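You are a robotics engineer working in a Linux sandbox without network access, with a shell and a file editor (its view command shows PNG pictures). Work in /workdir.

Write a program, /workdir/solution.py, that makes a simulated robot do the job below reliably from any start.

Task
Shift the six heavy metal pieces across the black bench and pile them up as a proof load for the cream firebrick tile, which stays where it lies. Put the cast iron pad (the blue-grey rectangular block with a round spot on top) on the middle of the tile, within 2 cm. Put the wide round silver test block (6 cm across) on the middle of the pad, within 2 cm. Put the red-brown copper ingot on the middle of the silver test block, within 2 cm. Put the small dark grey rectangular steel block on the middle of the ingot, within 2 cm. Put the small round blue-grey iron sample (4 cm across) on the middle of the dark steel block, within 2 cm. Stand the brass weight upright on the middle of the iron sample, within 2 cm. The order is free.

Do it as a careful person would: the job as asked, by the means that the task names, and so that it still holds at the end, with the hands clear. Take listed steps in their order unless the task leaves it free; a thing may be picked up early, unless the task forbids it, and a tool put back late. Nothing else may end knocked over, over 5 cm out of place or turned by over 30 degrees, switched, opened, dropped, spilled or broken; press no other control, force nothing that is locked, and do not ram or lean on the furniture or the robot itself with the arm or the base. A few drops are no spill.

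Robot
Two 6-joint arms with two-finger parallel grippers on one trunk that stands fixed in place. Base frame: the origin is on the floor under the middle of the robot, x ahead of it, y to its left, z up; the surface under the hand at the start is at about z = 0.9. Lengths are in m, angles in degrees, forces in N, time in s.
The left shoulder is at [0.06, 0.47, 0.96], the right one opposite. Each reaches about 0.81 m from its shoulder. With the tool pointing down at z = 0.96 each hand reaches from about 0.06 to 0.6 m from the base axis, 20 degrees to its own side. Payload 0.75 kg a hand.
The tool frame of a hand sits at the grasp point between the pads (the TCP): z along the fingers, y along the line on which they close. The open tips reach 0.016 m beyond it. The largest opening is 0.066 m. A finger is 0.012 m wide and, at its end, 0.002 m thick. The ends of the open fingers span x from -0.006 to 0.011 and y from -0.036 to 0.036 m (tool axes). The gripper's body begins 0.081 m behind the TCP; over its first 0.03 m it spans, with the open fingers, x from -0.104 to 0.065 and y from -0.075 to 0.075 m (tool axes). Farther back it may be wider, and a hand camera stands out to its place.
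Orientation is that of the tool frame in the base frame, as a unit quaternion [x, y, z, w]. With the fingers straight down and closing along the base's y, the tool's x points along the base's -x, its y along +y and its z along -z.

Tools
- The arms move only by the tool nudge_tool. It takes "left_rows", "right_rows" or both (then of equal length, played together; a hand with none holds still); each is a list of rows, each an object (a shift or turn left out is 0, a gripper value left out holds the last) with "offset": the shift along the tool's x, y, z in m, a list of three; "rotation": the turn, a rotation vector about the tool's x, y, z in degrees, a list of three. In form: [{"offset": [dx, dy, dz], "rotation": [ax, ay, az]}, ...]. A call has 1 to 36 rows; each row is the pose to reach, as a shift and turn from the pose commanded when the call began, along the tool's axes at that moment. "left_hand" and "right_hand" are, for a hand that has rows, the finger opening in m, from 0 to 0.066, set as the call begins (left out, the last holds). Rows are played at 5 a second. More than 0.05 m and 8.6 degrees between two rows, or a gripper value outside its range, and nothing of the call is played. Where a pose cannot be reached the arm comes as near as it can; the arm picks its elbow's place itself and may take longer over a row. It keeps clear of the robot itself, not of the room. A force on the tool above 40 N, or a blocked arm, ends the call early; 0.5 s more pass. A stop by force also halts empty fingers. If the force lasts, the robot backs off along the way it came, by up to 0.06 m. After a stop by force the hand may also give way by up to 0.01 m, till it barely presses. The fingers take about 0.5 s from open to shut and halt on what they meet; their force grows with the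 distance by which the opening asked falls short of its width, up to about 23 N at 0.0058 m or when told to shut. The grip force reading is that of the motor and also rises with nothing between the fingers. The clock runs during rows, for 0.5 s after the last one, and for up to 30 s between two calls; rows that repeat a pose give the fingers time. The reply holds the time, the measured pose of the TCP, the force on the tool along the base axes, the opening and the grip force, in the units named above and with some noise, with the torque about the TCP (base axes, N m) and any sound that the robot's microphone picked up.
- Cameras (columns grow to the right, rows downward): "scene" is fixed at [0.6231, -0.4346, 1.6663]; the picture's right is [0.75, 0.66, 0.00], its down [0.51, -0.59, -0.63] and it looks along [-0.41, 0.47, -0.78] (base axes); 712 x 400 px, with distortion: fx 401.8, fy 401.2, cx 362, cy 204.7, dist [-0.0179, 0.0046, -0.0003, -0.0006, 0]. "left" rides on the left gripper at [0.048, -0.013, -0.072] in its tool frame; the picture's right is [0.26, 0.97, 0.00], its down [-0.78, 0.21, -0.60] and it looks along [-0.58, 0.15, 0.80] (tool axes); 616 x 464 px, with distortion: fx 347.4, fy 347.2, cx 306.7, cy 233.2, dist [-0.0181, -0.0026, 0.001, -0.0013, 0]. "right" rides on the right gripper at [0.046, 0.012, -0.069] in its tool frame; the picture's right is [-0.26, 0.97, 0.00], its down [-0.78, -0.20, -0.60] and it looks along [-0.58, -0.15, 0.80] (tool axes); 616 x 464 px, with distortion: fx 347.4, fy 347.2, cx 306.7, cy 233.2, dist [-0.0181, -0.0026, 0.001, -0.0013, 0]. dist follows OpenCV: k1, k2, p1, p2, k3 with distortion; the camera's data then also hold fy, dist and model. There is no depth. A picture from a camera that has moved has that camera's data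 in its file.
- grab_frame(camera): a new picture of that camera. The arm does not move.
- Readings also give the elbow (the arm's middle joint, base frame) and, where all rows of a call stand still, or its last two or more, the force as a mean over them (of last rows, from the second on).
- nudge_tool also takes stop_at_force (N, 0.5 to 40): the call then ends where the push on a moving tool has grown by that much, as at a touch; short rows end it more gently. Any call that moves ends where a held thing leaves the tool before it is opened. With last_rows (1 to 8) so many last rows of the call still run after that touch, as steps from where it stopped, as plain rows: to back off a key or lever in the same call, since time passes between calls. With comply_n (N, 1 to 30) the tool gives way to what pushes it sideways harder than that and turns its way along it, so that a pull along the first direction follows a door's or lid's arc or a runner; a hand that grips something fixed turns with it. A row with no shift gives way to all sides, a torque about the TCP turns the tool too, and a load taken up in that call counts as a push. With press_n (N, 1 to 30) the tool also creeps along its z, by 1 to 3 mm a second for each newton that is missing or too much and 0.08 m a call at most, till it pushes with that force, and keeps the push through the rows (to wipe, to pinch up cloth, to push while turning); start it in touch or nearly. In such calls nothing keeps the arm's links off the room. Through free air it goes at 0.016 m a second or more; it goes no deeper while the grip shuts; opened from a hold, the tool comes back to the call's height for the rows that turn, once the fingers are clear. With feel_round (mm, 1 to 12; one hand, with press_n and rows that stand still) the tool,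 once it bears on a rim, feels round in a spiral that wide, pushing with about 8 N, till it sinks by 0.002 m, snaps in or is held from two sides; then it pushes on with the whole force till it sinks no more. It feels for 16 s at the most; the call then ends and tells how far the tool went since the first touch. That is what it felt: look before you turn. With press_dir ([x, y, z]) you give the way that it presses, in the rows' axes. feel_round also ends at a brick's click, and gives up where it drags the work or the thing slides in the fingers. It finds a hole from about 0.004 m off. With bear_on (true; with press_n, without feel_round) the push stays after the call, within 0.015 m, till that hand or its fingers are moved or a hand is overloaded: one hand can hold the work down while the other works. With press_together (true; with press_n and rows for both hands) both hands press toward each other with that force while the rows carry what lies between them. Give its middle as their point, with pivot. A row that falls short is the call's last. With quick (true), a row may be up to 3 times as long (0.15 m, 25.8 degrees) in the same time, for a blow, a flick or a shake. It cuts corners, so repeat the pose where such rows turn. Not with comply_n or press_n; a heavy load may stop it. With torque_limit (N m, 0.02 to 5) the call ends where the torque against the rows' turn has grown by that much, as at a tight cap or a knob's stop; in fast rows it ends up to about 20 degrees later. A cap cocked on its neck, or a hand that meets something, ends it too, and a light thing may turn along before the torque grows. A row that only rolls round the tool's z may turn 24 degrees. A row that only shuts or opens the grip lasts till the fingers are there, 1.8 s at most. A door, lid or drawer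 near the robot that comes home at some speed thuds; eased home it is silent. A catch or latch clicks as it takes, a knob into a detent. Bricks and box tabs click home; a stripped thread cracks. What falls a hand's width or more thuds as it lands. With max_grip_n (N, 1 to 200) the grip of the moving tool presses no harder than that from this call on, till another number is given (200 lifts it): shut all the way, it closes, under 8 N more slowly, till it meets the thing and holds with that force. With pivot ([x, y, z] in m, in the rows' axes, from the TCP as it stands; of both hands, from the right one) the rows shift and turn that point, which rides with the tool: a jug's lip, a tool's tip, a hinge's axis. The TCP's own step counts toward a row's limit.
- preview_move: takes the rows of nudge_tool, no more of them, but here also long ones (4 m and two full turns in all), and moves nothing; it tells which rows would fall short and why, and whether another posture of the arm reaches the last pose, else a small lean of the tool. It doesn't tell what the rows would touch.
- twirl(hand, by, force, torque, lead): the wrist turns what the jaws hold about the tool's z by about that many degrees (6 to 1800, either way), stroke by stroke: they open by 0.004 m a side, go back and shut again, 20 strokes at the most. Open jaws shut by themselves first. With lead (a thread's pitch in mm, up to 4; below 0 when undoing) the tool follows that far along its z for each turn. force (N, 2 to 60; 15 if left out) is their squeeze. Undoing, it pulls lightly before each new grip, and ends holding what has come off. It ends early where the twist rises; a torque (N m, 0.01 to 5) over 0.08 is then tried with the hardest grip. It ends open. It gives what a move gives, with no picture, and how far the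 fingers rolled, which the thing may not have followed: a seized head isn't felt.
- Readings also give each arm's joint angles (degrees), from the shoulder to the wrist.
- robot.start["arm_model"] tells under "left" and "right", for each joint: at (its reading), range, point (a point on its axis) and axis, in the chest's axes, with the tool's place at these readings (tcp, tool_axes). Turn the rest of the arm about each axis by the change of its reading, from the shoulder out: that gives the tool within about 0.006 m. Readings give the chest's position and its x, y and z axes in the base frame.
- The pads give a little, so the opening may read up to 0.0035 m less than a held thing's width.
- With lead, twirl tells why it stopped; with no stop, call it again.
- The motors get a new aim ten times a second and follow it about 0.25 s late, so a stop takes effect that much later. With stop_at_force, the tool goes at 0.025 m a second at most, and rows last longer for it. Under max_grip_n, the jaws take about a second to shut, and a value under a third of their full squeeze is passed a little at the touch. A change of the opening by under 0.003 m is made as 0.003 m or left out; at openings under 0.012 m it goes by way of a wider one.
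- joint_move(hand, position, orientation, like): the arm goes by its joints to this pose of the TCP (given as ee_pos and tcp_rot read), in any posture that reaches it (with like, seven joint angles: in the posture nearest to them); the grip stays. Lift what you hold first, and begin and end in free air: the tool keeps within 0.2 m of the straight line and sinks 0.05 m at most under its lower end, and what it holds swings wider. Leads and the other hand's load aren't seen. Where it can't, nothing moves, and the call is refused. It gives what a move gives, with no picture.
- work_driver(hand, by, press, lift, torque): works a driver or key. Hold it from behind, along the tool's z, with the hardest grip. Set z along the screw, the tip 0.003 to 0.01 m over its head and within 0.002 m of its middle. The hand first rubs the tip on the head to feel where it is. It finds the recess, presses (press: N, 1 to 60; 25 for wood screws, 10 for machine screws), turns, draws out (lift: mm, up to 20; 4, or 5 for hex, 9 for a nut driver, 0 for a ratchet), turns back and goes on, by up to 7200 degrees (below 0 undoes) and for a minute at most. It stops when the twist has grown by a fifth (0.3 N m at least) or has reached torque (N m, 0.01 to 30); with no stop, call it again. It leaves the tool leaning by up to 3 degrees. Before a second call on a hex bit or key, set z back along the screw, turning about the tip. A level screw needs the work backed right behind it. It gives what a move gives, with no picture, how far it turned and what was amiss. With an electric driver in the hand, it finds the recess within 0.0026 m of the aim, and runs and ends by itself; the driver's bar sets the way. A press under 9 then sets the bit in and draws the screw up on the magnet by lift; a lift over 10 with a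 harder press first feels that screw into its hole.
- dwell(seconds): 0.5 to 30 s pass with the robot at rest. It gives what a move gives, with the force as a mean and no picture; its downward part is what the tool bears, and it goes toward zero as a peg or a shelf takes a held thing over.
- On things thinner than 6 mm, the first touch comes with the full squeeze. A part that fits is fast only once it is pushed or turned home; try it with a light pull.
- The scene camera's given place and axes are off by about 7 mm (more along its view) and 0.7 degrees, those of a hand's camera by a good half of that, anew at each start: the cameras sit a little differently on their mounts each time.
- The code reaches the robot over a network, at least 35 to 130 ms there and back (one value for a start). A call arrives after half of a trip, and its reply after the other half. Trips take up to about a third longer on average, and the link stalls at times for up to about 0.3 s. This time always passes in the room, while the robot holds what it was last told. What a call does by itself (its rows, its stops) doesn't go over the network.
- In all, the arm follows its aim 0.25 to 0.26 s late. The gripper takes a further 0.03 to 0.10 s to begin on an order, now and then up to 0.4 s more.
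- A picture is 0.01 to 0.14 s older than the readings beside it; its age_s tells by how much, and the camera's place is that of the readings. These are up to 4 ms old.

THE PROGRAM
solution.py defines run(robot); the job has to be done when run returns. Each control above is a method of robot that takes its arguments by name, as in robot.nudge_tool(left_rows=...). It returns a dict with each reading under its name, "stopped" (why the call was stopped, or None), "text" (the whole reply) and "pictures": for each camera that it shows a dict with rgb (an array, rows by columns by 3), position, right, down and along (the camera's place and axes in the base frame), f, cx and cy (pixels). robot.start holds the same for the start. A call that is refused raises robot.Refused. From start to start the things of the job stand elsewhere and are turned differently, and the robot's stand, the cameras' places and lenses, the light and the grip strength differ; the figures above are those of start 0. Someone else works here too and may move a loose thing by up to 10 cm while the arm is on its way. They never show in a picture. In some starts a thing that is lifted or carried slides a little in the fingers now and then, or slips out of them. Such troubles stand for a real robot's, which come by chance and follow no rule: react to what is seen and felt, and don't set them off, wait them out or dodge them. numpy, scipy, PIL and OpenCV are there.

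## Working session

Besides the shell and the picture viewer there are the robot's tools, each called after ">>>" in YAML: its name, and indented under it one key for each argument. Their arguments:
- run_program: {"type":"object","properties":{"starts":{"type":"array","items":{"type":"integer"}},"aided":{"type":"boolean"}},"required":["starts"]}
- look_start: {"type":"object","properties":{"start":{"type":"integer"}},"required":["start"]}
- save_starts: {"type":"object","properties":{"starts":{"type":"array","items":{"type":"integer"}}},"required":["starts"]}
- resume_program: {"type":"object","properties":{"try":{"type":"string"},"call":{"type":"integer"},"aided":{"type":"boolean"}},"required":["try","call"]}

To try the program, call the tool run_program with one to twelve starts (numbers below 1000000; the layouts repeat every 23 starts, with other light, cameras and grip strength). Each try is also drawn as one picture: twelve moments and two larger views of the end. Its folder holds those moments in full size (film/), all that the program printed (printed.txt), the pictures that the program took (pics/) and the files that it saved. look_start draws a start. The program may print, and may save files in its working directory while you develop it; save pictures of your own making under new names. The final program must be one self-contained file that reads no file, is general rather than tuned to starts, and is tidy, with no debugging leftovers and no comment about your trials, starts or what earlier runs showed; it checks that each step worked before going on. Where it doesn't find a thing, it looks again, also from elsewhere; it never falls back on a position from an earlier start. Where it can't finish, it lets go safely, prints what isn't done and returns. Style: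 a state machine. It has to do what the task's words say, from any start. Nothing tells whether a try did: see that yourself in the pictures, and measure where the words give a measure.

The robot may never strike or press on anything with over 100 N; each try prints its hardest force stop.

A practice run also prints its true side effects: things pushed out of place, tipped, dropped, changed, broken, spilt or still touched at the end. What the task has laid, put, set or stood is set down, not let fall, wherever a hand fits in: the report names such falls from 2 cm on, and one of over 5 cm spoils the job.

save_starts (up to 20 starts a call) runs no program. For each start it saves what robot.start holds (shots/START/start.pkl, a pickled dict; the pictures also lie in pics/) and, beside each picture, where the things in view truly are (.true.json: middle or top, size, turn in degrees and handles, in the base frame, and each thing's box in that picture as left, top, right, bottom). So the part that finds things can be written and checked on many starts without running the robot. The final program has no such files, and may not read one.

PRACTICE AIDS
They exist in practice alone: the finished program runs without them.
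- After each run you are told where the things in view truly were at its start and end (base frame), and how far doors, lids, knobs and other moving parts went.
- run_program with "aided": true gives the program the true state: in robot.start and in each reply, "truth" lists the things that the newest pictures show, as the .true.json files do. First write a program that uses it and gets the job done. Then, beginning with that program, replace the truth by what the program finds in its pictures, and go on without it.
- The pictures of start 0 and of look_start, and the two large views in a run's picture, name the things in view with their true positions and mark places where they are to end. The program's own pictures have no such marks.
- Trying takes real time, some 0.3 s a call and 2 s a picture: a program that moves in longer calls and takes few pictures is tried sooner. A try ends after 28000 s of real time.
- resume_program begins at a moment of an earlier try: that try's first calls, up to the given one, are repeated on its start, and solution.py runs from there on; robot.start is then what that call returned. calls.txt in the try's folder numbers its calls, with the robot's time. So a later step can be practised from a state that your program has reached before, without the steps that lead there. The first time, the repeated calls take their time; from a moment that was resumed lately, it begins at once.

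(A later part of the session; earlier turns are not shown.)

```bash
cd /workdir && cat src/3_belief.py
```

```text
# ------------------------------------------------------------------ what is known

class Filter:
    """A Kalman filter whose state grows as things are entered. As the model
    is not linear, a share of each step remains in doubt."""
    CURVATURE = 0.05

    def __init__(self):
        self.mean = np.zeros(0)
        self.spread = np.zeros((0, 0))

    def enter(self, count):
        slot = np.arange(count) + len(self.mean)
        self.mean = np.pad(self.mean, (0, count))
        self.spread = np.pad(self.spread, (0, count))
        return slot

    def restart(self, slot, values, spread):
        self.mean[slot] = values
        self.spread[slot] = 0
        self.spread[:, slot] = 0
        self.spread[np.ix_(slot, slot)] = spread

    def fade(self, slot, kept, deviation):
        """Let these values wander: only the kept share of them lasts."""
        self.mean[slot] *= kept
        self.spread[slot] *= kept
        self.spread[:, slot] *= kept
        self.spread[slot, slot] += (1 - kept ** 2) * deviation ** 2

    def update(self, sensitivity, fit):
        gain = np.linalg.solve(fit.expected, sensitivity @ self.spread).T
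        step = gain @ fit.twist
        self.mean += step
        self.spread -= gain @ (fit.expected - fit.spread) @ gain.T
        self.spread = (self.spread + self.spread.T) / 2 + np.diag((self.CURVATURE * step) ** 2)


class Calibration:
    """Where a hand and its camera truly are. Each joint's reading is off by a
    constant, by a share of its angle, by a give under weight and by a small
    rest that changes with the posture; the camera sits askew on its mount."""
    DEVIATIONS = np.r_[np.full(6, 2.5 * DEG), np.full(6, 0.012),
                       np.array([0.01, 0.1, 0.2, 0.4, 0.4, 0.2]) * DEG, np.full(6, 0.15 * DEG)]
    USUAL = np.array([0, 50, 60, 0, 85, 0]) * DEG

    def __init__(self, kalman, arm, mount):
        self.kalman, self.arm, self.nominal_mount = kalman, arm, mount
        self.joint_slot, self.mount_slot = kalman.enter(24), kalman.enter(6)
        self.load = 0.0
        self.pictured = self.USUAL
        kalman.restart(self.joint_slot, 0, np.diag(self.DEVIATIONS ** 2))

    def terms(self, joints):
        torque = sum(self.arm.torques(joints, self.load))
        return np.hstack([np.eye(6), np.diag(joints - self.USUAL), np.diag(torque), np.eye(6)])

    def error(self, joints):
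        return self.terms(joints) @ self.kalman.mean[self.joint_slot]

    def tool(self, joints):
        """The true pose of the tool at these joint readings."""
        return self.arm.tool(joints + self.error(joints))

    def readings(self, tool):
        """The joint readings at which the tool truly has this pose."""
        true = self.arm.solve(tool)
        return true - self.error(true - self.error(true))

    def mount(self):
        return self.nominal_mount @ twisted(np.eye(4), self.kalman.mean[self.mount_slot])

    def aim(self, view):
        view.camera = self.tool(view.joints) @ self.mount()

    def visit(self, view):
        """Forget the errors that belong to the posture of the last picture."""
        kept = np.exp(-np.linalg.norm(view.joints - self.pictured) / 0.6)
        self.kalman.fade(self.joint_slot[18:], kept, self.DEVIATIONS[18:])
        self.pictured = view.joints

    def sensitivity(self, view, point):
        """How a thing at that point seems to move as the filter's state changes."""
        joints = view.joints
        result = np.zeros((6, len(self.kalman.mean)))
        result[:, self.joint_slot] = -self.arm.jacobian(joints + self.error(joints), point) @ self.terms(joints)
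        result[:, self.mount_slot] = -lever(point - view.eye) @ np.kron(np.eye(2), view.camera[:3, :3])
        return result

    def find_mount(self, views):
        """Measure the camera's mount by the open fingers, which stay sharp in
        the mean of pictures from several places. Tells whether that worked."""
        mean = copy.copy(views[0])
        mean.image = np.mean([view.image for view in views], axis=0)
        mean.camera = np.eye(4)
        fit = fit_fingers(mean, self.nominal_mount)
        twist = twist_between(np.eye(4), np.linalg.inv(fit.frame))
        self.kalman.restart(self.mount_slot, twist, fit.spread + np.diag([2.5e-7] * 3 + [0] * 3))
        return fit.match > 0.6


class Thing:
    """A loose thing: its x, y and yaw are in the filter, its foot is on a level."""

    def __init__(self, kalman, kind):
        self.kalman, self.kind, self.slot = kalman, kind, kalman.enter(3)
        self.level = BENCH
        self.known = False
        self.doubts = 0

    @property
    def place(self):
        return self.kalman.mean[self.slot[:2]]

    @property
    def frame(self):
        yaw = 0 if self.kind.body.round else self.kalman.mean[self.slot[2]]
        return pose([*self.place, self.level]) @ turn(Z, yaw)

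    @property
    def top(self):
        return self.level + self.kind.height

    def solids(self, shrink=0.0):
        return [placed(part.solid(shrink), self.frame) for part in self.kind.parts]

    def put(self, frame, level, deviation):
        spread = np.diag([deviation, deviation, 15 * deviation]) ** 2
        self.kalman.restart(self.slot, [*frame[:2, 3], heading(frame)], spread)
        self.level, self.known, self.doubts = level, True, 0


class Sight(Enum):
    SEEN = auto()
    MISSING = auto()
    OUT_OF_VIEW = auto()


class World:
    """The things on the bench, as the hand cameras have shown them."""
    PLANAR = np.eye(6)[:, [0, 1, 5]]
    ANCHORS = (TILE, TEST_BLOCK, PAD, STEEL, SAMPLE)

    def __init__(self):
        self.kalman = Filter()
        self.things = {kind: Thing(self.kalman, kind) for kind in PILE + (MOUNT,)}
        self.microscope_slot = self.kalman.enter(2)
        self.microscope_known = False

    @property
    def microscope(self):
        return np.r_[self.kalman.mean[self.microscope_slot], BENCH]

    def known(self, *without):
        return [thing for thing in self.things.values() if thing.known and thing not in without]

    def lying_on(self, thing):
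        """The things that are piled over this one, the lowest first."""
        above = [other for other in self.known(thing) if other.level > thing.top - 0.001
                 and np.linalg.norm(other.place - thing.place) < thing.kind.body.length / 2 + 0.01]
        return sorted(above, key=lambda other: other.level)

    def fixed_solids(self):
        if not self.microscope_known:
            return []
        return [placed(solid, pose(self.microscope)) for solid in fixtures()]

    def blockers(self, without=None):
        """What may hide a thing. Another's solid is cut off a little above its
        foot and below its top, so that it does not hide what it touches."""
        solids = self.fixed_solids()
        for thing in self.known(without):
            for solid in thing.solids(-0.0015):
                solid[np.abs(solid[:, 2]) > 0.9, 3] += 0.003
                solids.append(solid)
        return solids

    def study(self, calibration, view, extra_blockers=(), held=None):
        """Measure all things in the view; search it for those not where expected."""
        calibration.visit(view)
        sights = {}
        things = [thing for thing in self.things.values() if thing is not held]
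        for thing in things:
            sights[thing.kind] = self.follow(calibration, view, thing, extra_blockers)
        for thing in things:
            lost = not thing.known or thing.doubts > 0 or self.unsure(calibration, view)
            if sights[thing.kind] is not Sight.SEEN and lost:
                if self.search(calibration, view, thing, extra_blockers):
                    sights[thing.kind] = Sight.SEEN
        if not self.unsure(calibration, view):
            self.find_microscope(calibration, view)
        return sights

    def survey(self, calibration, views):
        """Study a hand's first pictures. One thing must first show how the hand's
        readings err; it is trusted if several others then fit too. Tells whether they do."""
        saved = self.state()
        for kind, first in product(self.ANCHORS, views):
            calibration.visit(first)
            if self.search(calibration, first, self.things[kind], ()):
                seen = set()
                for view in (first, *views, *views):
                    sights = self.study(calibration, view)
                    seen |= {kind for kind, sight in sights.items() if sight is Sight.SEEN}
                if len(seen) >= 3 and not self.unsure(calibration, first):
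                    return True
                self.restore(saved)
        return False

    def state(self):
        return (self.kalman.mean.copy(), self.kalman.spread.copy(), self.microscope_known,
                [(thing.level, thing.known, thing.doubts) for thing in self.things.values()])

    def restore(self, state):
        mean, spread, self.microscope_known, records = state
        self.kalman.mean, self.kalman.spread = mean.copy(), spread.copy()
        for thing, record in zip(self.things.values(), records):
            thing.level, thing.known, thing.doubts = record

    def open_spots(self):
        """Points spread over the free bench, for a search."""
        low, high = self.bench_area()
        spots = np.mgrid[low[0] + 0.05:high[0] - 0.1:0.15, low[1] + 0.07:high[1] - 0.1:0.15, BENCH + 0.02:1:1]
        return [spot for spot in spots.reshape(3, -1).T
                if all((solid[:, :3] @ spot + solid[:, 3]).max() > 0.02 for solid in self.fixed_solids())]

    def unsure(self, calibration, view):
        """Whether the camera's height and slant are known too poorly for a search on one level."""
        tilt = calibration.sensitivity(view, view.eye)[2:5]
        deviations = np.sqrt(np.diag(tilt @ self.kalman.spread @ tilt.T))
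        return bool((deviations > [0.006, 1.5 * DEG, 1.5 * DEG]).any())

    def expectation(self, calibration, view, thing, frame, anew):
        """The sensitivity of a thing's apparent pose and the covariance of that pose."""
        sensitivity = calibration.sensitivity(view, frame[:3, 3])
        sight = frame[:3, 3] - view.eye
        noise = np.diag([0.0005] * 3 + [0.4 * DEG + 3 * thing.kind.body.bevel] * 3) ** 2
        noise[:3, :3] += np.outer(sight, sight) * (0.0004 / thing.kind.body.length) ** 2
        if anew:
            noise += self.PLANAR @ np.diag([0.03, 0.03, 15 * 0.03]) ** 2 @ self.PLANAR.T
        else:
            sensitivity[:, thing.slot] = self.PLANAR
        return sensitivity, sensitivity @ self.kalman.spread @ sensitivity.T + noise

    def follow(self, calibration, view, thing, extra_blockers, start=None):
        """Measure a thing near where it is expected."""
        if not thing.known or (start is None and self.unsure(calibration, view)):
            return Sight.OUT_OF_VIEW
        calibration.aim(view)
        if start is not None and thing.kind.body.round:
            start = start @ turn(Z, -heading(start))
        blockers = self.blockers(thing) + list(extra_blockers)
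        outline = view.outline_of(thing.kind, blockers)
        share = outline(thing.frame if start is None else start).share
        if share < 0.25:
            return Sight.OUT_OF_VIEW
        sensitivity, expected = self.expectation(calibration, view, thing, thing.frame, False)
        fit = view.fit(outline, thing.frame, expected, start, None if start is None else 4)
        plain = fit and fit.surprise < 12 and fit.both > 0.65 + fit.surprise / 100
        if plain or (fit and fit.match > 0.66 and fit.surprise < 30
                     and view.has_colour(thing.kind, fit.frame, blockers)):
            self.kalman.update(sensitivity, fit)
            calibration.aim(view)
            thing.doubts = 0
            return Sight.SEEN
        edge_on = unit(view.eye - np.r_[thing.place, thing.level + thing.kind.body.top])[2] < 0.2
        if share < 0.45 or edge_on:
            return Sight.OUT_OF_VIEW
        thing.doubts += 1
        return Sight.MISSING

    def bench_area(self):
        if not self.microscope_known:
            return WORK_AREA
        return np.array([self.microscope[:2] + [BENCH_FRONT, BENCH_RIGHT], WORK_AREA[1]])

    def supports(self, thing):
        """The levels that the thing may lie on, each with its area."""
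        result = [(BENCH, self.bench_area())]
        if thing.kind in PILE[1:]:
            for other in self.known(thing):
                if other.kind is TILE or other.level > BENCH:
                    reach = other.kind.body.length / 2 + 0.008
                    result.append((other.top, other.place + np.array([[-reach], [reach]])))
        return result

    def clashes(self, thing, frame):
        """Whether the thing would lie inside something else that is surely there."""
        points = carried(frame, thing.kind.hull() * [0.6, 0.6, 0.5] + thing.kind.height / 4 * Z)
        solids = self.fixed_solids() + [solid for other in self.known(thing) if other.doubts == 0
                                        for solid in other.solids()]
        return any(((points @ solid[:, :3].T + solid[:, 3]).max(1) < 0).any() for solid in solids)

    def search(self, calibration, view, thing, extra_blockers):
        """Look for a thing all over the view, and enter it where it is found."""
        kind = thing.kind
        calibration.aim(view)
        unsure = self.unsure(calibration, view)
        if unsure and kind not in self.ANCHORS[:None if thing.known else 3]:
            return False
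        found = []
        for level, area in self.supports(thing)[:1 if unsure else None]:
            for height in level + np.arange(-0.03, 0.031, 0.012) if unsure else (level,):
                if view.eye[2] > height + kind.body.top + 0.015:
                    found += [(score, level, start) for score, start in view.candidates(kind, height, area)]
        blockers = self.blockers(thing) + list(extra_blockers)
        outline = view.outline_of(kind, blockers)
        best, best_merit = None, 0.0
        for _, level, start in sorted(found, key=lambda entry: -entry[0])[:8]:
            frame = on_level(start, level)
            expected = self.expectation(calibration, view, thing, frame, True)[1]
            reach = int(np.clip((3.0 if unsure else 1.5) / np.linalg.norm(start[:3, 3] - view.eye), 5, 16))
            fit = view.fit(outline, frame, expected, start, reach)
            if fit is None or fit.match < 0.82 or fit.surprise > (16 if unsure else 25):
                continue
            if unsure:
                sound = fit.both > 0.8 and fit.share > 0.85
            else:
                sound = (fit.both > 0.72 and fit.share > 0.58 and np.trace(fit.spread[:2, :2]) < 0.006 ** 2
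                         and not self.clashes(thing, on_level(fit.frame, level)))
            merit = fit.both + fit.share / 4 - fit.surprise / 200
            if (sound and merit > best_merit and view.has_colour(kind, fit.frame, blockers)
                    and view.stands_out(kind, fit.frame, blockers, level == BENCH)):
                best, best_merit = (level, fit.frame), merit
        if best is None:
            return False
        level, frame = best
        if thing.known and level == thing.level:
            if frame[:3, 0] @ thing.frame[:3, 0] < 0:
                frame = frame @ turn(Z, np.pi)
            if self.follow(calibration, view, thing, extra_blockers, frame) is Sight.SEEN:
                return True
            if unsure:
                return False
        for rider in self.lying_on(thing) if thing.known else ():
            rider.put(frame @ np.linalg.inv(thing.frame) @ rider.frame, rider.level + level - thing.level, 0.005)
        thing.put(frame, level, 0.03)
        return self.follow(calibration, view, thing, extra_blockers, frame) is Sight.SEEN

    def find_microscope(self, calibration, view):
        """Measure the microscope's place by its blue button."""
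        for pixel in view.blue_buttons():
            point = view.at_height(pixel[None], BENCH + BLUE_BUTTON[2])[0]
            if not self.microscope_known and ((point[:2] > WORK_AREA[0]) & (point[:2] < WORK_AREA[1])).all():
                self.kalman.restart(self.microscope_slot, (point - BLUE_BUTTON)[:2], np.eye(2) * 0.03 ** 2)
                self.microscope_known = True
            button = self.microscope + BLUE_BUTTON
            ray = view.rays(pixel[None])[0]
            sensitivity = calibration.sensitivity(view, button)[:3]
            sensitivity[:2, self.microscope_slot] = np.eye(2)
            expected = sensitivity @ self.kalman.spread @ sensitivity.T + np.eye(3) * 0.002 ** 2
            information = (np.eye(3) - np.outer(ray, ray)) / 0.001 ** 2
            spread = np.linalg.inv(np.linalg.inv(expected) + information)
            fit = Fit(None, spread @ information @ (view.eye - button), expected, spread)
            if self.microscope_known and fit.surprise < 12:
                self.kalman.update(sensitivity, fit)
                calibration.aim(view)
```

```bash
cd /workdir && cat src/4_planning.py
```

```text
# ------------------------------------------------------------------ planning

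HOVER = 0.07
ABOVE = 0.03
TIP_CLEARANCE, BODY_CLEARANCE = 0.004, 0.009
YAWS = np.arange(-180, 180, 15) * DEG
TILTS = np.arange(-60, 61, 10) * DEG
OFFSETS = (0, -0.006, 0.006, -0.011, 0.011, -0.018, 0.018)


def shortfall(value, wanted, scale):
    return (np.maximum(wanted - value, 0) / scale) ** 2


def opening_for(gap):
    return min(FULL_OPENING, gap / 1.058 + 0.003)


def grip_width(kind, grip):
    """The thing's width along the line on which the fingers close."""
    return kind.body.width if abs(grip[1, 1]) > 0.7 else kind.body.length


def release_opening(kind, grip):
    return opening_for(grip_width(kind, grip) + 0.016)


def imbalance(kind, grip):
    """The cost of holding a thing beside its middle."""
    point = carried(grip, GRIP_POINT[None])[..., 0, :2]
    return (np.linalg.norm(point, axis=-1) * kind.mass / 0.0018) ** 2


def lean(grip):
    """The cost of a leaning grip, from which a thing that slips would tumble."""
    return (np.arccos(np.clip(-grip[..., 2, 2], -1, 1)) / (25 * DEG)) ** 2


def grips(kind):
    """Tool poses, in the thing's frame, that hold it; a block also off its middle."""
    body = kind.body
    if body.round:
        choices = product(YAWS, [0], TILTS)
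    else:
        choices = [(yaw + half_turn, offset, tilt)
                   for yaw, width, span in ((0, body.width, body.length), (np.pi / 2, body.length, body.width))
                   for offset in OFFSETS if width < 0.06 and abs(offset) < span / 2 - 0.006
                   for half_turn, tilt in product((0, np.pi), TILTS)]
    yaws, offsets, tilts = np.array(list(choices)).T
    points = pose(np.outer(offsets, X) + kind.grip_height * Z)
    tools = turn(Z, yaws) @ points @ pointing_down(0, tilts) @ pose(-GRIP_POINT)
    spheres = hand_spheres(FULL_OPENING)
    clearances = np.where(spheres[:, 2] > -0.03, TIP_CLEARANCE, BODY_CLEARANCE)
    lowest = (carried(tools, spheres[:, :3])[..., 2] - spheres[:, 3] - clearances).min(axis=1)
    return pose(np.outer(np.maximum(-lowest, 0), Z)) @ tools


def shallowness(kind, grip):
    """The cost of a grip that had to be raised to keep the hand off the bench."""
    return shortfall(kind.grip_height - carried(grip, GRIP_POINT[None])[..., 0, 2], -0.002, 0.004)


def sweep(tools, shifts):
    """For each tool, poses along a shift of its own or one common to all."""
    return pose(np.linspace(0, 1, 5)[:, None] * np.reshape(shifts, (-1, 1, 3))) @ tools[:, None]


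@dataclass
class Load:
    """Points round a gripped thing, in the tool's frame, and the mass that the hand bears."""
    points: np.ndarray
    mass: float


def load_of(kind, grip, lifted=True):
    return Load(carried(np.linalg.inv(grip), kind.hull()), kind.mass * lifted)


class Space:
    """The room that one arm has: the bench, the fixed things and the loose ones."""
    LINK_RADIUS = 0.038

    def __init__(self, world, arm, *without):
        self.world, self.arm = world, arm
        fixed = world.fixed_solids()
        loose = [solid for thing in world.known(*without) for solid in thing.solids()]
        solids = [np.array([[0, 0, 1, -BENCH]])] + fixed + loose
        self.planes = np.vstack(solids).astype(np.float32)
        self.ends = np.cumsum([0] + [len(solid) for solid in solids])
        counts = [1, len(fixed), len(loose)]
        self.needed = np.repeat([0.002, 0.005, 0.001], counts)
        self.wanted = np.repeat([0.002, 0.028, 0.011], counts)
        self.passing = np.repeat([0.018, 0.018, 0.014], counts)
        self.tops = np.array([solid[solid[:, 2] > 0.99, 3].max(initial=-9) for solid in solids]) * -1

    def gaps(self, centres, radii=0.0):
        """For each set of spheres, the least gap to each solid."""
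        flat = centres.reshape(-1, 3).astype(np.float32)
        values = self.planes[:, :3] @ flat.T + self.planes[:, 3:]
        outside = np.array([values[a:b].max(axis=0) for a, b in zip(self.ends, self.ends[1:])])
        outside = outside.reshape(len(self.ends) - 1, *centres.shape[:-1]) - radii
        return np.moveaxis(outside.min(axis=-1), 0, -1)

    def arm_gaps(self, tools, opening):
        spheres = hand_spheres(opening)
        links = self.arm.link_spheres(self.arm.solve(tools))
        return np.minimum(self.gaps(carried(tools, spheres[:, :3]), spheres[:, 3]),
                          self.gaps(links, self.LINK_RADIUS))

    def all_gaps(self, tools, opening, load):
        gaps = self.arm_gaps(tools, opening)
        return gaps if load is None else np.minimum(gaps, self.gaps(carried(tools, load.points)))

    def effort(self, joints, load=None):
        """The cost of an outstretched arm: its friction reads as a force that
        stops it, and its shoulder may be too weak for the load."""
        cost = shortfall(joints[..., 2], 60 * DEG, 6 * DEG)
        if load is None:
            return cost
        return cost + shortfall(self.arm.strength - self.arm.burden(joints, load.mass), 0.7, 0.16)

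    def stroke_costs(self, strokes, opening, load=None):
        """How awkward short, slow strokes are; infinite for those that can't be made.
        A load may stay as near to a thing as it is at the start."""
        joints = self.arm.solve(strokes)
        room = self.arm.room(joints).min(axis=1)
        smooth = np.abs(np.diff(joints, axis=1)).max(axis=(1, 2)) < 0.6
        costs = np.full(len(strokes), np.inf)
        able = np.flatnonzero((room > 2 * DEG) & smooth)
        if len(able):
            gaps = self.arm_gaps(strokes[able], opening).min(axis=1)
            below = strokes[able, :1, 2, 3] > self.tops + 0.012
            free = (gaps > self.needed).all(axis=1)
            if load is not None:
                load_gaps = self.gaps(carried(strokes[able], load.points))
                least = np.minimum(self.needed + 0.002, load_gaps[:, :1] - 0.0003)
                free &= (load_gaps > least).all(axis=(1, 2))
            tight = (shortfall(gaps, self.wanted, 0.55 * self.wanted) * ~below).max(axis=1)
            effort = self.effort(joints[able], load).max(axis=1)
            costs[able[free]] = (2 * tight + effort + shortfall(room[able], 16 * DEG, 10 * DEG))[free]
        return costs

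    def exposure(self, tools, load):
        """How bad it would be to lose the load at these poses: high up, or off the bench."""
        if load is None:
            return np.zeros(len(tools))
        foot = carried(tools, load.points[:1])[:, 0]
        off_bench = (foot[:, :2] < self.world.bench_area()[0] + 0.025).any(axis=1)
        return 12 * np.maximum(foot[:, 2] - BENCH, 0) + 6 * off_bench

    def leg_cost(self, first, second, opening, load, margins, least_room):
        tools = np.r_[[first], line(first, second, 0.012, 5 * DEG)]
        joints = self.arm.solve(tools)
        if self.arm.room(joints).min() < least_room or np.abs(np.diff(joints, axis=0)).max() > 0.35:
            return np.inf
        gaps = self.all_gaps(tools, opening, load)
        if (gaps < margins).any():
            return np.inf
        near = shortfall(gaps, 2 * self.passing, self.passing).max(axis=1)
        unease = near + self.exposure(tools, load) + self.effort(joints, load)
        return self.length(first, second) * (1 + unease.mean()) + 0.03

    @staticmethod
    def length(first, second):
        cosine = ((first[..., :3, :3] * second[..., :3, :3]).sum(axis=(-1, -2)) - 1) / 2
        return np.hypot(np.linalg.norm(first[..., :3, 3] - second[..., :3, 3], axis=-1),
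                        0.08 * np.arccos(np.clip(cosine, -1, 1)))

    def waypoints(self, start, goal, loaded, count):
        """Poses to pass through: beside, behind and over both ends, and some at random."""
        random = np.random.default_rng(count)
        ends = np.array([start, goal])
        towards = (goal - start)[:3, 3] * [1, 1, 0]
        poses = [pose(way + rise * Z) @ end
                 for end, sign in zip(ends, (1, -1))
                 for way in (0 * X, -0.05 * X, sign * 0.11 * unit(towards))
                 for rise in (0, 0.03, 0.06, 0.12, sign * (goal - start)[2, 3])]
        for _ in range(count):
            end = ends[random.integers(2)]
            place = start[:3, 3] + random.uniform(-0.1, 1.1) * (goal - start)[:3, 3]
            place += random.uniform([-0.14, -0.08, -0.05], [0.04, 0.08, 0.15])
            rotation = turn(Z, random.uniform(-np.pi, np.pi) * random.random()) @ end
            if not loaded and random.random() < 0.5:
                rotation = pointing_down(random.uniform(-np.pi, np.pi), random.uniform(-0.4, 0.4))
            poses.append(pose(place, rotation[:3, :3]))
        return np.array(poses)

    def route(self, start, goal, opening, load=None):
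        """The poses to pass from start to goal, in straight legs; None without a way."""
        for count in (50, 250):
            nodes = self.waypoints(start, goal, load is not None, count)
            nodes = nodes[self.arm.room(self.arm.solve(nodes)) > 4 * DEG]
            if len(nodes):
                nodes = nodes[(self.all_gaps(nodes, opening, load) > self.passing).all(axis=1)]
            path = self.search(np.r_[[start, goal], nodes], opening, load, 4 * count)
            if path is not None:
                return path
        return None

    def search(self, nodes, opening, load, rounds):
        """The cheapest way from the first node to the second. A leg is checked
        only once it lies on the way that seems the cheapest."""
        margins = np.minimum(self.passing, self.all_gaps(nodes, opening, load) - 0.0015)
        joints = self.arm.solve(nodes)
        rooms = np.minimum(self.arm.room(joints) - 0.5 * DEG, 1 * DEG)
        unease = self.exposure(nodes, load) + self.effort(joints, load) / 2
        costs = self.length(nodes[:, None], nodes) * (1 + (unease[:, None] + unease) / 2) + 0.03
        costs[np.abs(joints[:, None, 5] - joints[:, 5]) > 175 * DEG] = np.inf
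        checked = np.zeros(costs.shape, bool)
        best, best_cost = None, np.inf
        for _ in range(rounds):
            totals, before = dijkstra(costs, indices=0, return_predecessors=True)
            if 1.15 * totals[1] >= best_cost:
                break
            path = [1]
            while path[-1] != 0:
                path.append(before[path[-1]])
            for a, b in zip(path, path[1:]):
                if not checked[a, b]:
                    checked[a, b] = checked[b, a] = True
                    costs[a, b] = costs[b, a] = self.leg_cost(
                        nodes[a], nodes[b], opening, load, margins[[a, b]].min(axis=0), rooms[[a, b]].min())
            cost = costs[path[1:], path[:-1]].sum()
            if cost < best_cost:
                best, best_cost = nodes[path[-2::-1]], cost
        return best


@dataclass
class Goal:
    """Where a piece is to go: on the middle of another thing, or on a spot."""
    support: Thing = None
    spot: np.ndarray = None
    level: float = BENCH

    def frame(self, yaw):
        if self.support is None:
            return pose([*self.spot, self.level]) @ turn(Z, yaw)
        return pose([*self.support.place, self.support.top]) @ turn(Z, yaw)


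@dataclass
class Pick:
    """A way to grip a thing. The hand comes from the hover and goes on by the stroke."""
    grip: np.ndarray
    opening: float
    hover: np.ndarray
    cost: float
    stroke: np.ndarray = None


@dataclass
class Setting:
    """A way to set a held thing down, and the shift on which the hand leaves it."""
    yaw: float
    opening: float
    retreat: np.ndarray
    cost: float = 0.0


def picks(space, kind, frame, lifted):
    """The best ways to grip a thing that lies at this frame, the best first."""
    local = grips(kind)
    local = local[space.arm.room(space.arm.solve(frame @ local)) > 2 * DEG]
    tools = frame @ local
    widths = np.array([grip_width(kind, grip) for grip in local])
    radial = unit((tools[:, :3, 3] - space.arm.shoulder) * [1, 1, 0])
    unsteady = 1 + 2 * (tools[:, :3, 1] * radial).sum(1) ** 2
    costs = np.full(len(tools), np.inf)
    openings, ways = np.zeros(len(tools)), np.zeros((len(tools), 3))
    for width in set(widths):
        these = np.flatnonzero(widths == width)
        for opening in sorted({opening_for(width + 2 * side) for side in (0.009, 0.006, 0.004)}):
            narrow = shortfall((finger_gap(opening) - width) / 2, 0.009, 0.005) * unsteady[these]
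            for upward in (0, 0.5, 1):
                way = unit(upward * Z - (1 - upward) * tools[these, :3, 2])
                cost = space.stroke_costs(sweep(tools[these], HOVER * way), opening)
                cost += narrow + upward ** 2 * lean(local[these])
                better = cost < costs[these]
                costs[these[better]], openings[these[better]], ways[these[better]] = (
                    cost[better], opening, way[better])
    costs += shallowness(kind, local) + (lean(local) + imbalance(kind, local)) * (1 if lifted else 0.2)
    return [Pick(local[index], openings[index], HOVER * ways[index], costs[index])
            for index in np.argsort(costs)[:min(50, np.isfinite(costs).sum())]]


def loaded_costs(space, kind, frame, grip, shifts):
    """How awkward it is to shift a gripped thing from its frame in each of these ways."""
    load = load_of(kind, grip, lifted=shifts[:, 2].any())
    strokes = sweep(np.array([frame @ grip] * len(shifts)), shifts)
    return space.stroke_costs(strokes, opening_for(grip_width(kind, grip)), load)


def lifts(space, kind, frame):
    """The ways to take up a thing that lies at this frame, the best first."""
    result = []
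    for pick in picks(space, kind, frame, True):
        rises = ABOVE * np.array([Z, pick.hover / pick.hover[2]])
        costs = loaded_costs(space, kind, frame, pick.grip, rises) / 4 + [0, 0.2]
        if costs.min() < np.inf:
            result.append(replace(pick, cost=pick.cost + costs.min(), stroke=rises[costs.argmin()]))
    return sorted(result, key=lambda pick: pick.cost)


def best_setting(space, kind, grip, goal, coming_from):
    """The best way to set down a thing that is held with this grip; None without one."""
    yaws = YAWS + (heading(goal.support.frame) if goal.support else 0)
    tools = goal.frame(yaws) @ grip
    opening = release_opening(kind, grip)
    costs = space.stroke_costs(sweep(tools, ABOVE * Z), opening, load_of(kind, grip))
    if costs.min() == np.inf:
        return None
    retreats = HOVER * np.stack([-tools[:, :3, 2], np.tile(Z, (len(tools), 1))])
    leaving = np.array([space.stroke_costs(sweep(tools, shifts), opening) for shifts in retreats])
    leaving[1] += 0.5
    costs += leaving.min(axis=0) / 2
    if goal.support and not (kind.body.round or goal.support.kind.body.round):
        costs += 1.2 * np.sin(YAWS) ** 2
    roll = space.arm.solve(tools)[:, 5] - space.arm.solve(coming_from)[5]
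    costs += 0.8 * (roll / np.pi) ** 2
    index = costs.argmin()
    if costs[index] == np.inf:
        return None
    return Setting(yaws[index], opening, retreats[leaving[:, index].argmin(), index], costs[index])


def free_spots(space, kind, shoulders, keep_clear=()):
    """Some clear places on the bench, those that the shoulders reach well first."""
    low, high = space.world.bench_area()
    radius = np.hypot(kind.body.length, kind.body.width) / 2
    spots = np.mgrid[low[0] + radius + 0.015:high[0]:0.01, low[1] + radius + 0.015:high[1]:0.01].reshape(2, -1).T
    points = np.c_[spots, np.full(len(spots), BENCH)][:, None] + np.outer([0.01, 0.04], Z)
    clear = space.gaps(points)[:, 1:].min(axis=1) - radius
    reach = np.linalg.norm(spots[:, None] - np.array(shoulders)[:, :2], axis=2).max(axis=1)
    for place in keep_clear:
        clear = np.minimum(clear, np.linalg.norm(spots - place, axis=1) - 0.09)
    costs = shortfall(clear, 0.05, 0.02) + shortfall(-reach, -0.45, 0.08)
    result = []
    for index in np.argsort(costs):
        if clear[index] > 0.012 and all(np.linalg.norm(spots[index] - spot) > 0.03 for spot in result):
            result.append(spots[index])
        if len(result) == 8:
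            break
    return result


@dataclass
class Transfer:
    """One piece's way from where it lies to a goal."""
    hand: object
    piece: Thing
    start: np.ndarray
    pick: Pick
    goal: Goal
    setting: Setting
    cost: float

    @property
    def dragged(self):
        return self.pick.stroke[2] == 0

    @property
    def end(self):
        return self.goal.frame(self.setting.yaw)


class Planner:
    """Chooses the hand and the grip. Where the direct way is awkward, it sets the
    piece down on the bench in between, drags it free, or clears a neighbour away."""
    AWKWARD, VERY_AWKWARD = 3.0, 5.5
    EXTRA_TRANSFER = 1.6
    DRAGS = np.array([length * turn(Z, angle * DEG)[:3, 0]
                      for length in (0.022, 0.045, 0.08) for angle in (90, 135, 180, 225, 270)])

    def __init__(self, world, hands):
        self.world, self.hands = world, hands
        self.failures = []

    def note_failure(self, transfer):
        self.failures.append((transfer.hand, transfer.start @ transfer.pick.grip))

    def surcharge(self, hand, tool):
        """The cost of fetching a parked hand, and of a grip like one that has failed."""
        return 0.4 * hand.parked + 2 * sum(other is hand and (gap_between(tool, failed) < [0.015, 12 * DEG]).all()
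                                           for other, failed in self.failures)

    def best(self, piece, frame, goals, cleared=None):
        """For each goal that it can be carried to, the piece's best transfer."""
        kind, result = piece.kind, {}
        for hand in self.hands:
            space = Space(self.world, hand.arm, piece, cleared)
            for pick, (index, goal) in product(lifts(space, kind, frame), enumerate(goals)):
                cost = pick.cost + self.surcharge(hand, frame @ pick.grip)
                if goal.support:
                    cost += imbalance(kind, pick.grip)
                if index in result and cost >= result[index].cost:
                    continue
                setting = best_setting(space, kind, pick.grip, goal, frame @ pick.grip)
                if setting and (index not in result or cost + setting.cost < result[index].cost):
                    result[index] = Transfer(hand, piece, frame, pick, goal, setting, cost + setting.cost)
        return list(result.values())

    def spots(self, piece, *keep_clear):
        shoulders = [hand.arm.shoulder for hand in self.hands]
        space = Space(self.world, self.hands[0].arm, piece)
        return [Goal(spot=spot) for spot in free_spots(space, piece.kind, shoulders, keep_clear)]

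    def drags(self, piece):
        """For each way that it can be pulled along the bench, the piece's best transfer."""
        kind, frame, result = piece.kind, piece.frame, {}
        spots = piece.place + self.DRAGS[:, :2]
        on_bench = (spots > self.world.bench_area()[0] + kind.body.length / 2 + 0.008).all(axis=1)
        for hand in self.hands:
            space = Space(self.world, hand.arm, piece)
            for pick in picks(space, kind, frame, False)[:15]:
                tool = frame @ pick.grip
                costs = (loaded_costs(space, kind, frame, pick.grip, self.DRAGS) / 4
                         + space.stroke_costs(sweep(pose(self.DRAGS) @ tool, pick.hover), pick.opening) / 2
                         + pick.cost + self.surcharge(hand, tool))
                for index in np.flatnonzero(on_bench & (costs < np.inf)):
                    if index not in result or costs[index] < result[index].cost:
                        result[index] = Transfer(hand, piece, frame, replace(pick, stroke=self.DRAGS[index]),
                                                 Goal(spot=spots[index]),
                                                 Setting(heading(frame), pick.opening, pick.hover), costs[index])
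        return list(result.values())

    def next_transfer(self, piece, goal):
        """The first transfer on the piece's best way to its goal; None without a way."""
        finishes = {}

        def finish(frame):
            key = frame.round(3).tobytes()
            if key not in finishes:
                finishes[key] = min((last.cost for last in self.best(piece, frame, [goal])), default=np.inf)
            return finishes[key] + self.EXTRA_TRANSFER

        def ways(frame, cleared=None):
            """The whole cost and the first transfer of each way from this frame."""
            found = [(first.cost, first) for first in self.best(piece, frame, [goal], cleared)]
            if least(found) > self.AWKWARD:
                for first in self.best(piece, frame, self.spots(piece), cleared):
                    if first.cost + self.EXTRA_TRANSFER < least(found):
                        found.append((first.cost + finish(first.end), first))
            return found

        def least(found):
            return min((cost for cost, _ in found), default=np.inf)

        options = ways(piece.frame)
        if least(options) > self.VERY_AWKWARD and piece.level == BENCH:
            for first in sorted(self.drags(piece), key=lambda drag: drag.cost):
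                if first.cost + self.EXTRA_TRANSFER < least(options) - 1:
                    options.append((first.cost + self.EXTRA_TRANSFER + least(ways(first.end)), first))
            for other in self.world.known(piece):
                if (other.kind in PILE[1:] and other.level == BENCH and not self.world.lying_on(other)
                        and np.linalg.norm(other.place - piece.place) < 0.11):
                    rest = self.EXTRA_TRANSFER + least(ways(piece.frame, other))
                    if rest < least(options):
                        options += [(first.cost + rest, first)
                                    for first in self.best(other, other.frame, self.spots(other, piece.place))]
        return min(options, key=lambda option: option[0])[1] if least(options) < np.inf else None


def viewpoints(space, mount, point, present, used):
    """Tool poses that show the point clear of the fingers, the best first.
    Those near a camera place that has been used come last."""
    sight = mount[:3, :3] @ unit(np.array([0, -0.33, 1]))
    rotations = pointing_down(YAWS[:, None], np.arange(-45, 31, 15) * DEG).reshape(-1, 4, 4)
    tools = np.concatenate([pose(point) @ rotations @ pose(-distance * sight - mount[:3, 3])
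                            for distance in (0.2, 0.26, 0.33)])
    tools = tools[space.arm.room(space.arm.solve(tools)) > 6 * DEG]
    if len(tools):
        tools = tools[(space.arm_gaps(tools, FULL_OPENING) > space.passing + 0.012).all(axis=1)]
    eyes = (tools @ mount)[:, :3, 3]
    around = point + 0.025 * np.array([X, Y, -X, -Y])
    blockers = [solid for solid in space.world.blockers()
                if (solid[:, :3] @ point + solid[:, 3]).max() > 0.012]
    distances = np.linalg.norm(eyes - point, axis=1)
    costs = (((eyes - point)[:, 2] / distances - 0.85) / 0.15) ** 2 + 8 * distances
    costs += 2 * space.length(tools, present) + 3 * sum(hidden(spot, eyes, blockers) for spot in around) / 4
    costs += space.effort(space.arm.solve(tools))
    for eye in used:
        costs += shortfall(np.linalg.norm(eyes - eye, axis=1), 0.16, 0.08)
    return tools[np.argsort(costs)]
```

```bash
cd /workdir && cat src/5_motion.py
```

```text
# ------------------------------------------------------------------ moving

class Halted(Exception):
    """A move has not run to its end."""


@dataclass(frozen=True)
class Pace:
    """The longest shift and turn of one row, and whether the hand must keep its height."""
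    step: float
    angle: float
    level: bool = False


BRISK, LOADED, GENTLE = Pace(0.036, 6 * DEG), Pace(0.018, 4 * DEG), Pace(0.009, 2.5 * DEG)
SLIDING = Pace(0.006, 2.5 * DEG, level=True)
LONGEST = Pace(0.048, 8.2 * DEG)
MOST_ROWS = 36
STRETCH_ROWS = 27


def eased(first, second, pace):
    """The shares of a leg at which its rows lie, in stretches that each begin and end softly."""
    count = (1.5 * gap_between(first, second) / [pace.step, pace.angle]).max()
    stretches = int(count / STRETCH_ROWS) + 1
    shares = np.linspace(0, 1, int(np.ceil(max(count / stretches, 2))) + 1)[1:]
    return [(index + shares ** 2 * (3 - 2 * shares)) / stretches for index in range(stretches)]


class Hand:
    """One arm with its gripper and its camera.

    The soft joints trail their command by their friction and by their give
    under weight, so each command leads by that much. The lead changes in small
    steps, as a jump would jerk the hand. What is left over after a move in
    free air trims the lead for that joint's way of turning.
    """
    FRICTION = np.array([0.13, 0.44, 0.43, 0.1, 0.24, 0.16]) * DEG
    FRICTION_PER_TORQUE = np.array([0, 0.1, 0, 0.1, 0, 0]) * DEG
    GIVE_TO_ARM = np.array([0, 0.2, 0.11, 0.4, 0.25, 0]) * DEG
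    GIVE_TO_LOAD = np.array([0, 0.28, 0.16, 0.7, 0.35, 0]) * DEG
    PLAY = 0.07 * DEG
    LEAD_STEP = 0.55 * DEG

    def __init__(self, robot, side, world):
        start = robot.start
        self.robot, self.side = robot, side
        self.arm = Arm(start["arm_model"][side], np.array(start["chest position"]))
        self.command = self.read_pose(start)
        self.note(start)
        mount = np.linalg.inv(self.command) @ View(start["pictures"][side], self.joints).reported
        self.calibration = Calibration(world.kalman, self.arm, mount)
        self.play = np.zeros(6)
        self.trim = np.zeros((2, 6))
        self.caution = 0.0
        self.parked = False

    @property
    def tool(self):
        """Where the tool truly is."""
        return self.calibration.tool(self.joints)

    def read_pose(self, reply):
        rotation = Rotation.from_quat(reply[f"{self.side}_tcp_rot"]).as_matrix()
        return pose(reply[f"{self.side}_ee_pos"], rotation)

    def note(self, reply):
        self.joints = self.arm.solve(self.read_pose(reply))
        self.opening = reply[f"{self.side}_grip_width"]
        self.angles = list(reply[f"{self.side}_joint angles"])

    def lead(self, joints):
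        own, load = self.arm.torques(joints, self.calibration.load)
        friction = self.FRICTION + self.FRICTION_PER_TORQUE * np.abs(own + load)
        trim = (self.trim[0] * (1 - self.play) + self.trim[1] * (1 + self.play)) / 2
        return self.play * friction + trim - self.GIVE_TO_ARM * own - self.GIVE_TO_LOAD * load

    def send(self, commands, opening=None):
        """Play these commanded poses, in as many rows and calls as that takes."""
        commands = np.concatenate([line(first, second, LONGEST.step, LONGEST.angle)
                                   for first, second in zip([self.command, *commands], commands)])
        for index in range(0, len(commands), MOST_ROWS):
            self.nudge(commands[index:index + MOST_ROWS], opening)

    def nudge(self, commands, opening):
        steps = np.linalg.inv(self.command) @ commands
        turns = Rotation.from_matrix(steps[:, :3, :3]).as_rotvec(degrees=True)
        options = {f"{self.side}_rows": [{"offset": step[:3, 3].tolist(), "rotation": angles.tolist()}
                                         for step, angles in zip(steps, turns)]}
        if opening is not None:
            options[f"{self.side}_hand"] = float(opening)
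        self.parked = False
        try:
            reply = self.robot.nudge_tool(**options)
        except self.robot.Refused as refusal:
            raise Halted(str(refusal)) from refusal
        self.command = commands[-1]
        self.note(reply)
        if reply["stopped"] or any("out of reach" in key for key in reply):
            self.command, self.play = self.read_pose(reply), np.zeros(6)
            if "force" in (reply["stopped"] or ""):
                self.caution = min(self.caution + 3 * DEG, 12 * DEG)
            raise Halted(reply["stopped"] or "the pose is out of reach")

    def follow(self, postures, idle, opening, free):
        """Take the joints through these readings. Idle joints are relieved of their lead."""
        before = previous = self.joints
        lead = self.arm.solve(self.command) - before
        commands = []
        for index, wanted in enumerate(postures):
            self.play = np.clip(self.play + (wanted - previous) / self.PLAY, -1, 1)
            self.play[idle] = 0
            needed, previous = self.lead(wanted), wanted
            at_rest = index in (0, len(postures) - 1)
            for _ in range(1 + at_rest * int(np.abs(needed - lead).max() / self.LEAD_STEP)):
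                lead = lead + np.clip(needed - lead, -self.LEAD_STEP, self.LEAD_STEP)
                commands.append(self.arm.tool(wanted + lead))
        self.send(commands + commands[-1:], opening)
        if free:
            driven = (np.abs(self.play) == 1) & (np.abs(previous - before) > self.PLAY)
            way = (self.play > 0).astype(int), np.arange(6)
            self.trim[way] = np.clip(self.trim[way] + 0.6 * (previous - self.joints) * driven, -DEG, DEG)

    def straight(self, first, second, pace):
        """The stages (postures, idle joints) of a straight leg."""
        twist = twist_between(first, second)
        for shares in eased(first, second, pace):
            yield [self.calibration.readings(twisted(first, share * twist)) for share in shares], []

    def in_turns(self, first, second, pace):
        """The stages of a short leg on which shoulder and elbow take turns,
        the one that lifts the hand first. Between the turns the wrist keeps
        the hand's slant, or else its height."""
        first, second = self.calibration.readings(first), self.calibration.readings(second)
        early, late = (1, 2) if second[1] > first[1] else (2, 1)
        middle = (first + second) / 2
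        middle[early], middle[late] = second[early], first[late]
        middle[4] += np.abs(second - first)[1:3].sum() / 2 * np.cos(middle[3])
        if pace.level:
            tools = self.arm.tool(np.array([first, middle, second]))
            rate = self.arm.jacobian(middle, tools[1, :3, 3])[2, 4]
            middle[4] += (tools[::2, 2, 3].mean() - tools[1, 2, 3]) * rate / (rate ** 2 + 0.04 ** 2)
        for start, end, idle in ((first, middle, late), (middle, second, early)):
            for shares in eased(self.arm.tool(start), self.arm.tool(end), pace):
                yield start + np.outer(shares, end - start), [idle]

    def strains(self, postures):
        """With the arm stretched out, the friction of shoulder and elbow together
        reads as a force that stops the arm. Tells for each step whether it would."""
        pitch, bend = np.diff(postures[:, 1:3], axis=0).T
        return (pitch * bend > 0) & (postures[:-1, 2] < np.where(bend > 0, 54, 47) * DEG + self.caution)

    def stages(self, first, second, pace):
        tools = np.r_[[first], line(first, second, 0.002, 0.5 * DEG)]
        postures = self.arm.solve(tools) - self.calibration.error(self.joints)
        start = 0
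        for strained, steps in groupby(self.strains(postures)):
            end = start + len(list(steps))
            if strained:
                turns = int(abs(postures[end, 2] - postures[start, 2]) / DEG / (2.2 if pace.level else 3.5)) + 1
                corners = tools[np.unique(np.linspace(start, end, turns + 1).round().astype(int))]
                for one, other in zip(corners, corners[1:]):
                    yield from self.in_turns(one, other, pace)
            else:
                yield from self.straight(tools[start], tools[end], pace)
            start = end

    def move(self, path, pace, opening=None, free=True):
        """Go through the poses of a path in straight legs."""
        for first, second in zip([self.tool, *path], path):
            for postures, idle in self.stages(first, second, pace):
                self.follow(postures, idle, opening, free)

    def miss(self, target):
        """The shift from the fingers' grip point to where the target has it."""
        return (carried(target, GRIP_POINT[None]) - carried(self.tool, GRIP_POINT[None]))[0]

    def settle(self, target, tolerance):
        """Correct the tool's place in free air; tells whether it is within the tolerance."""
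        for _ in range(4):
            if np.linalg.norm(self.miss(target)) < tolerance:
                return True
            self.move([target], GENTLE)
        return np.linalg.norm(self.miss(target)) < tolerance

    def lower_to_touch(self, reach):
        """Sink in short steps till the tool stays behind; tells whether it did."""
        command, height = self.command, self.tool[2, 3]
        for depth in np.arange(0.0025, reach, 0.0025):
            self.send([shifted(command, -depth * Z)] * 2)
            if self.tool[2, 3] > height - depth + 0.0024:
                return True
        return False

    def set_opening(self, opening):
        self.send([self.command] * 4, opening)

    def jump(self, command):
        """Go by the joints. Rows count from the commanded pose, which no reading
        shows; after this it is known."""
        try:
            reply = self.robot.joint_move(hand=self.side, position=command[:3, 3].tolist(), like=self.angles,
                                          orientation=Rotation.from_matrix(command[:3, :3]).as_quat().tolist())
        except self.robot.Refused:
            return
        self.command = command
        self.note(reply)

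    def anchor(self):
        """Make the commanded pose known, staying in place."""
        self.jump(self.arm.tool(self.joints + self.lead(self.joints)))

    def photograph(self):
        view = View(self.robot.grab_frame(camera=self.side)["pictures"][self.side], self.joints)
        self.calibration.aim(view)
        view.cover_fingers(self.tool, self.opening)
        return view
```

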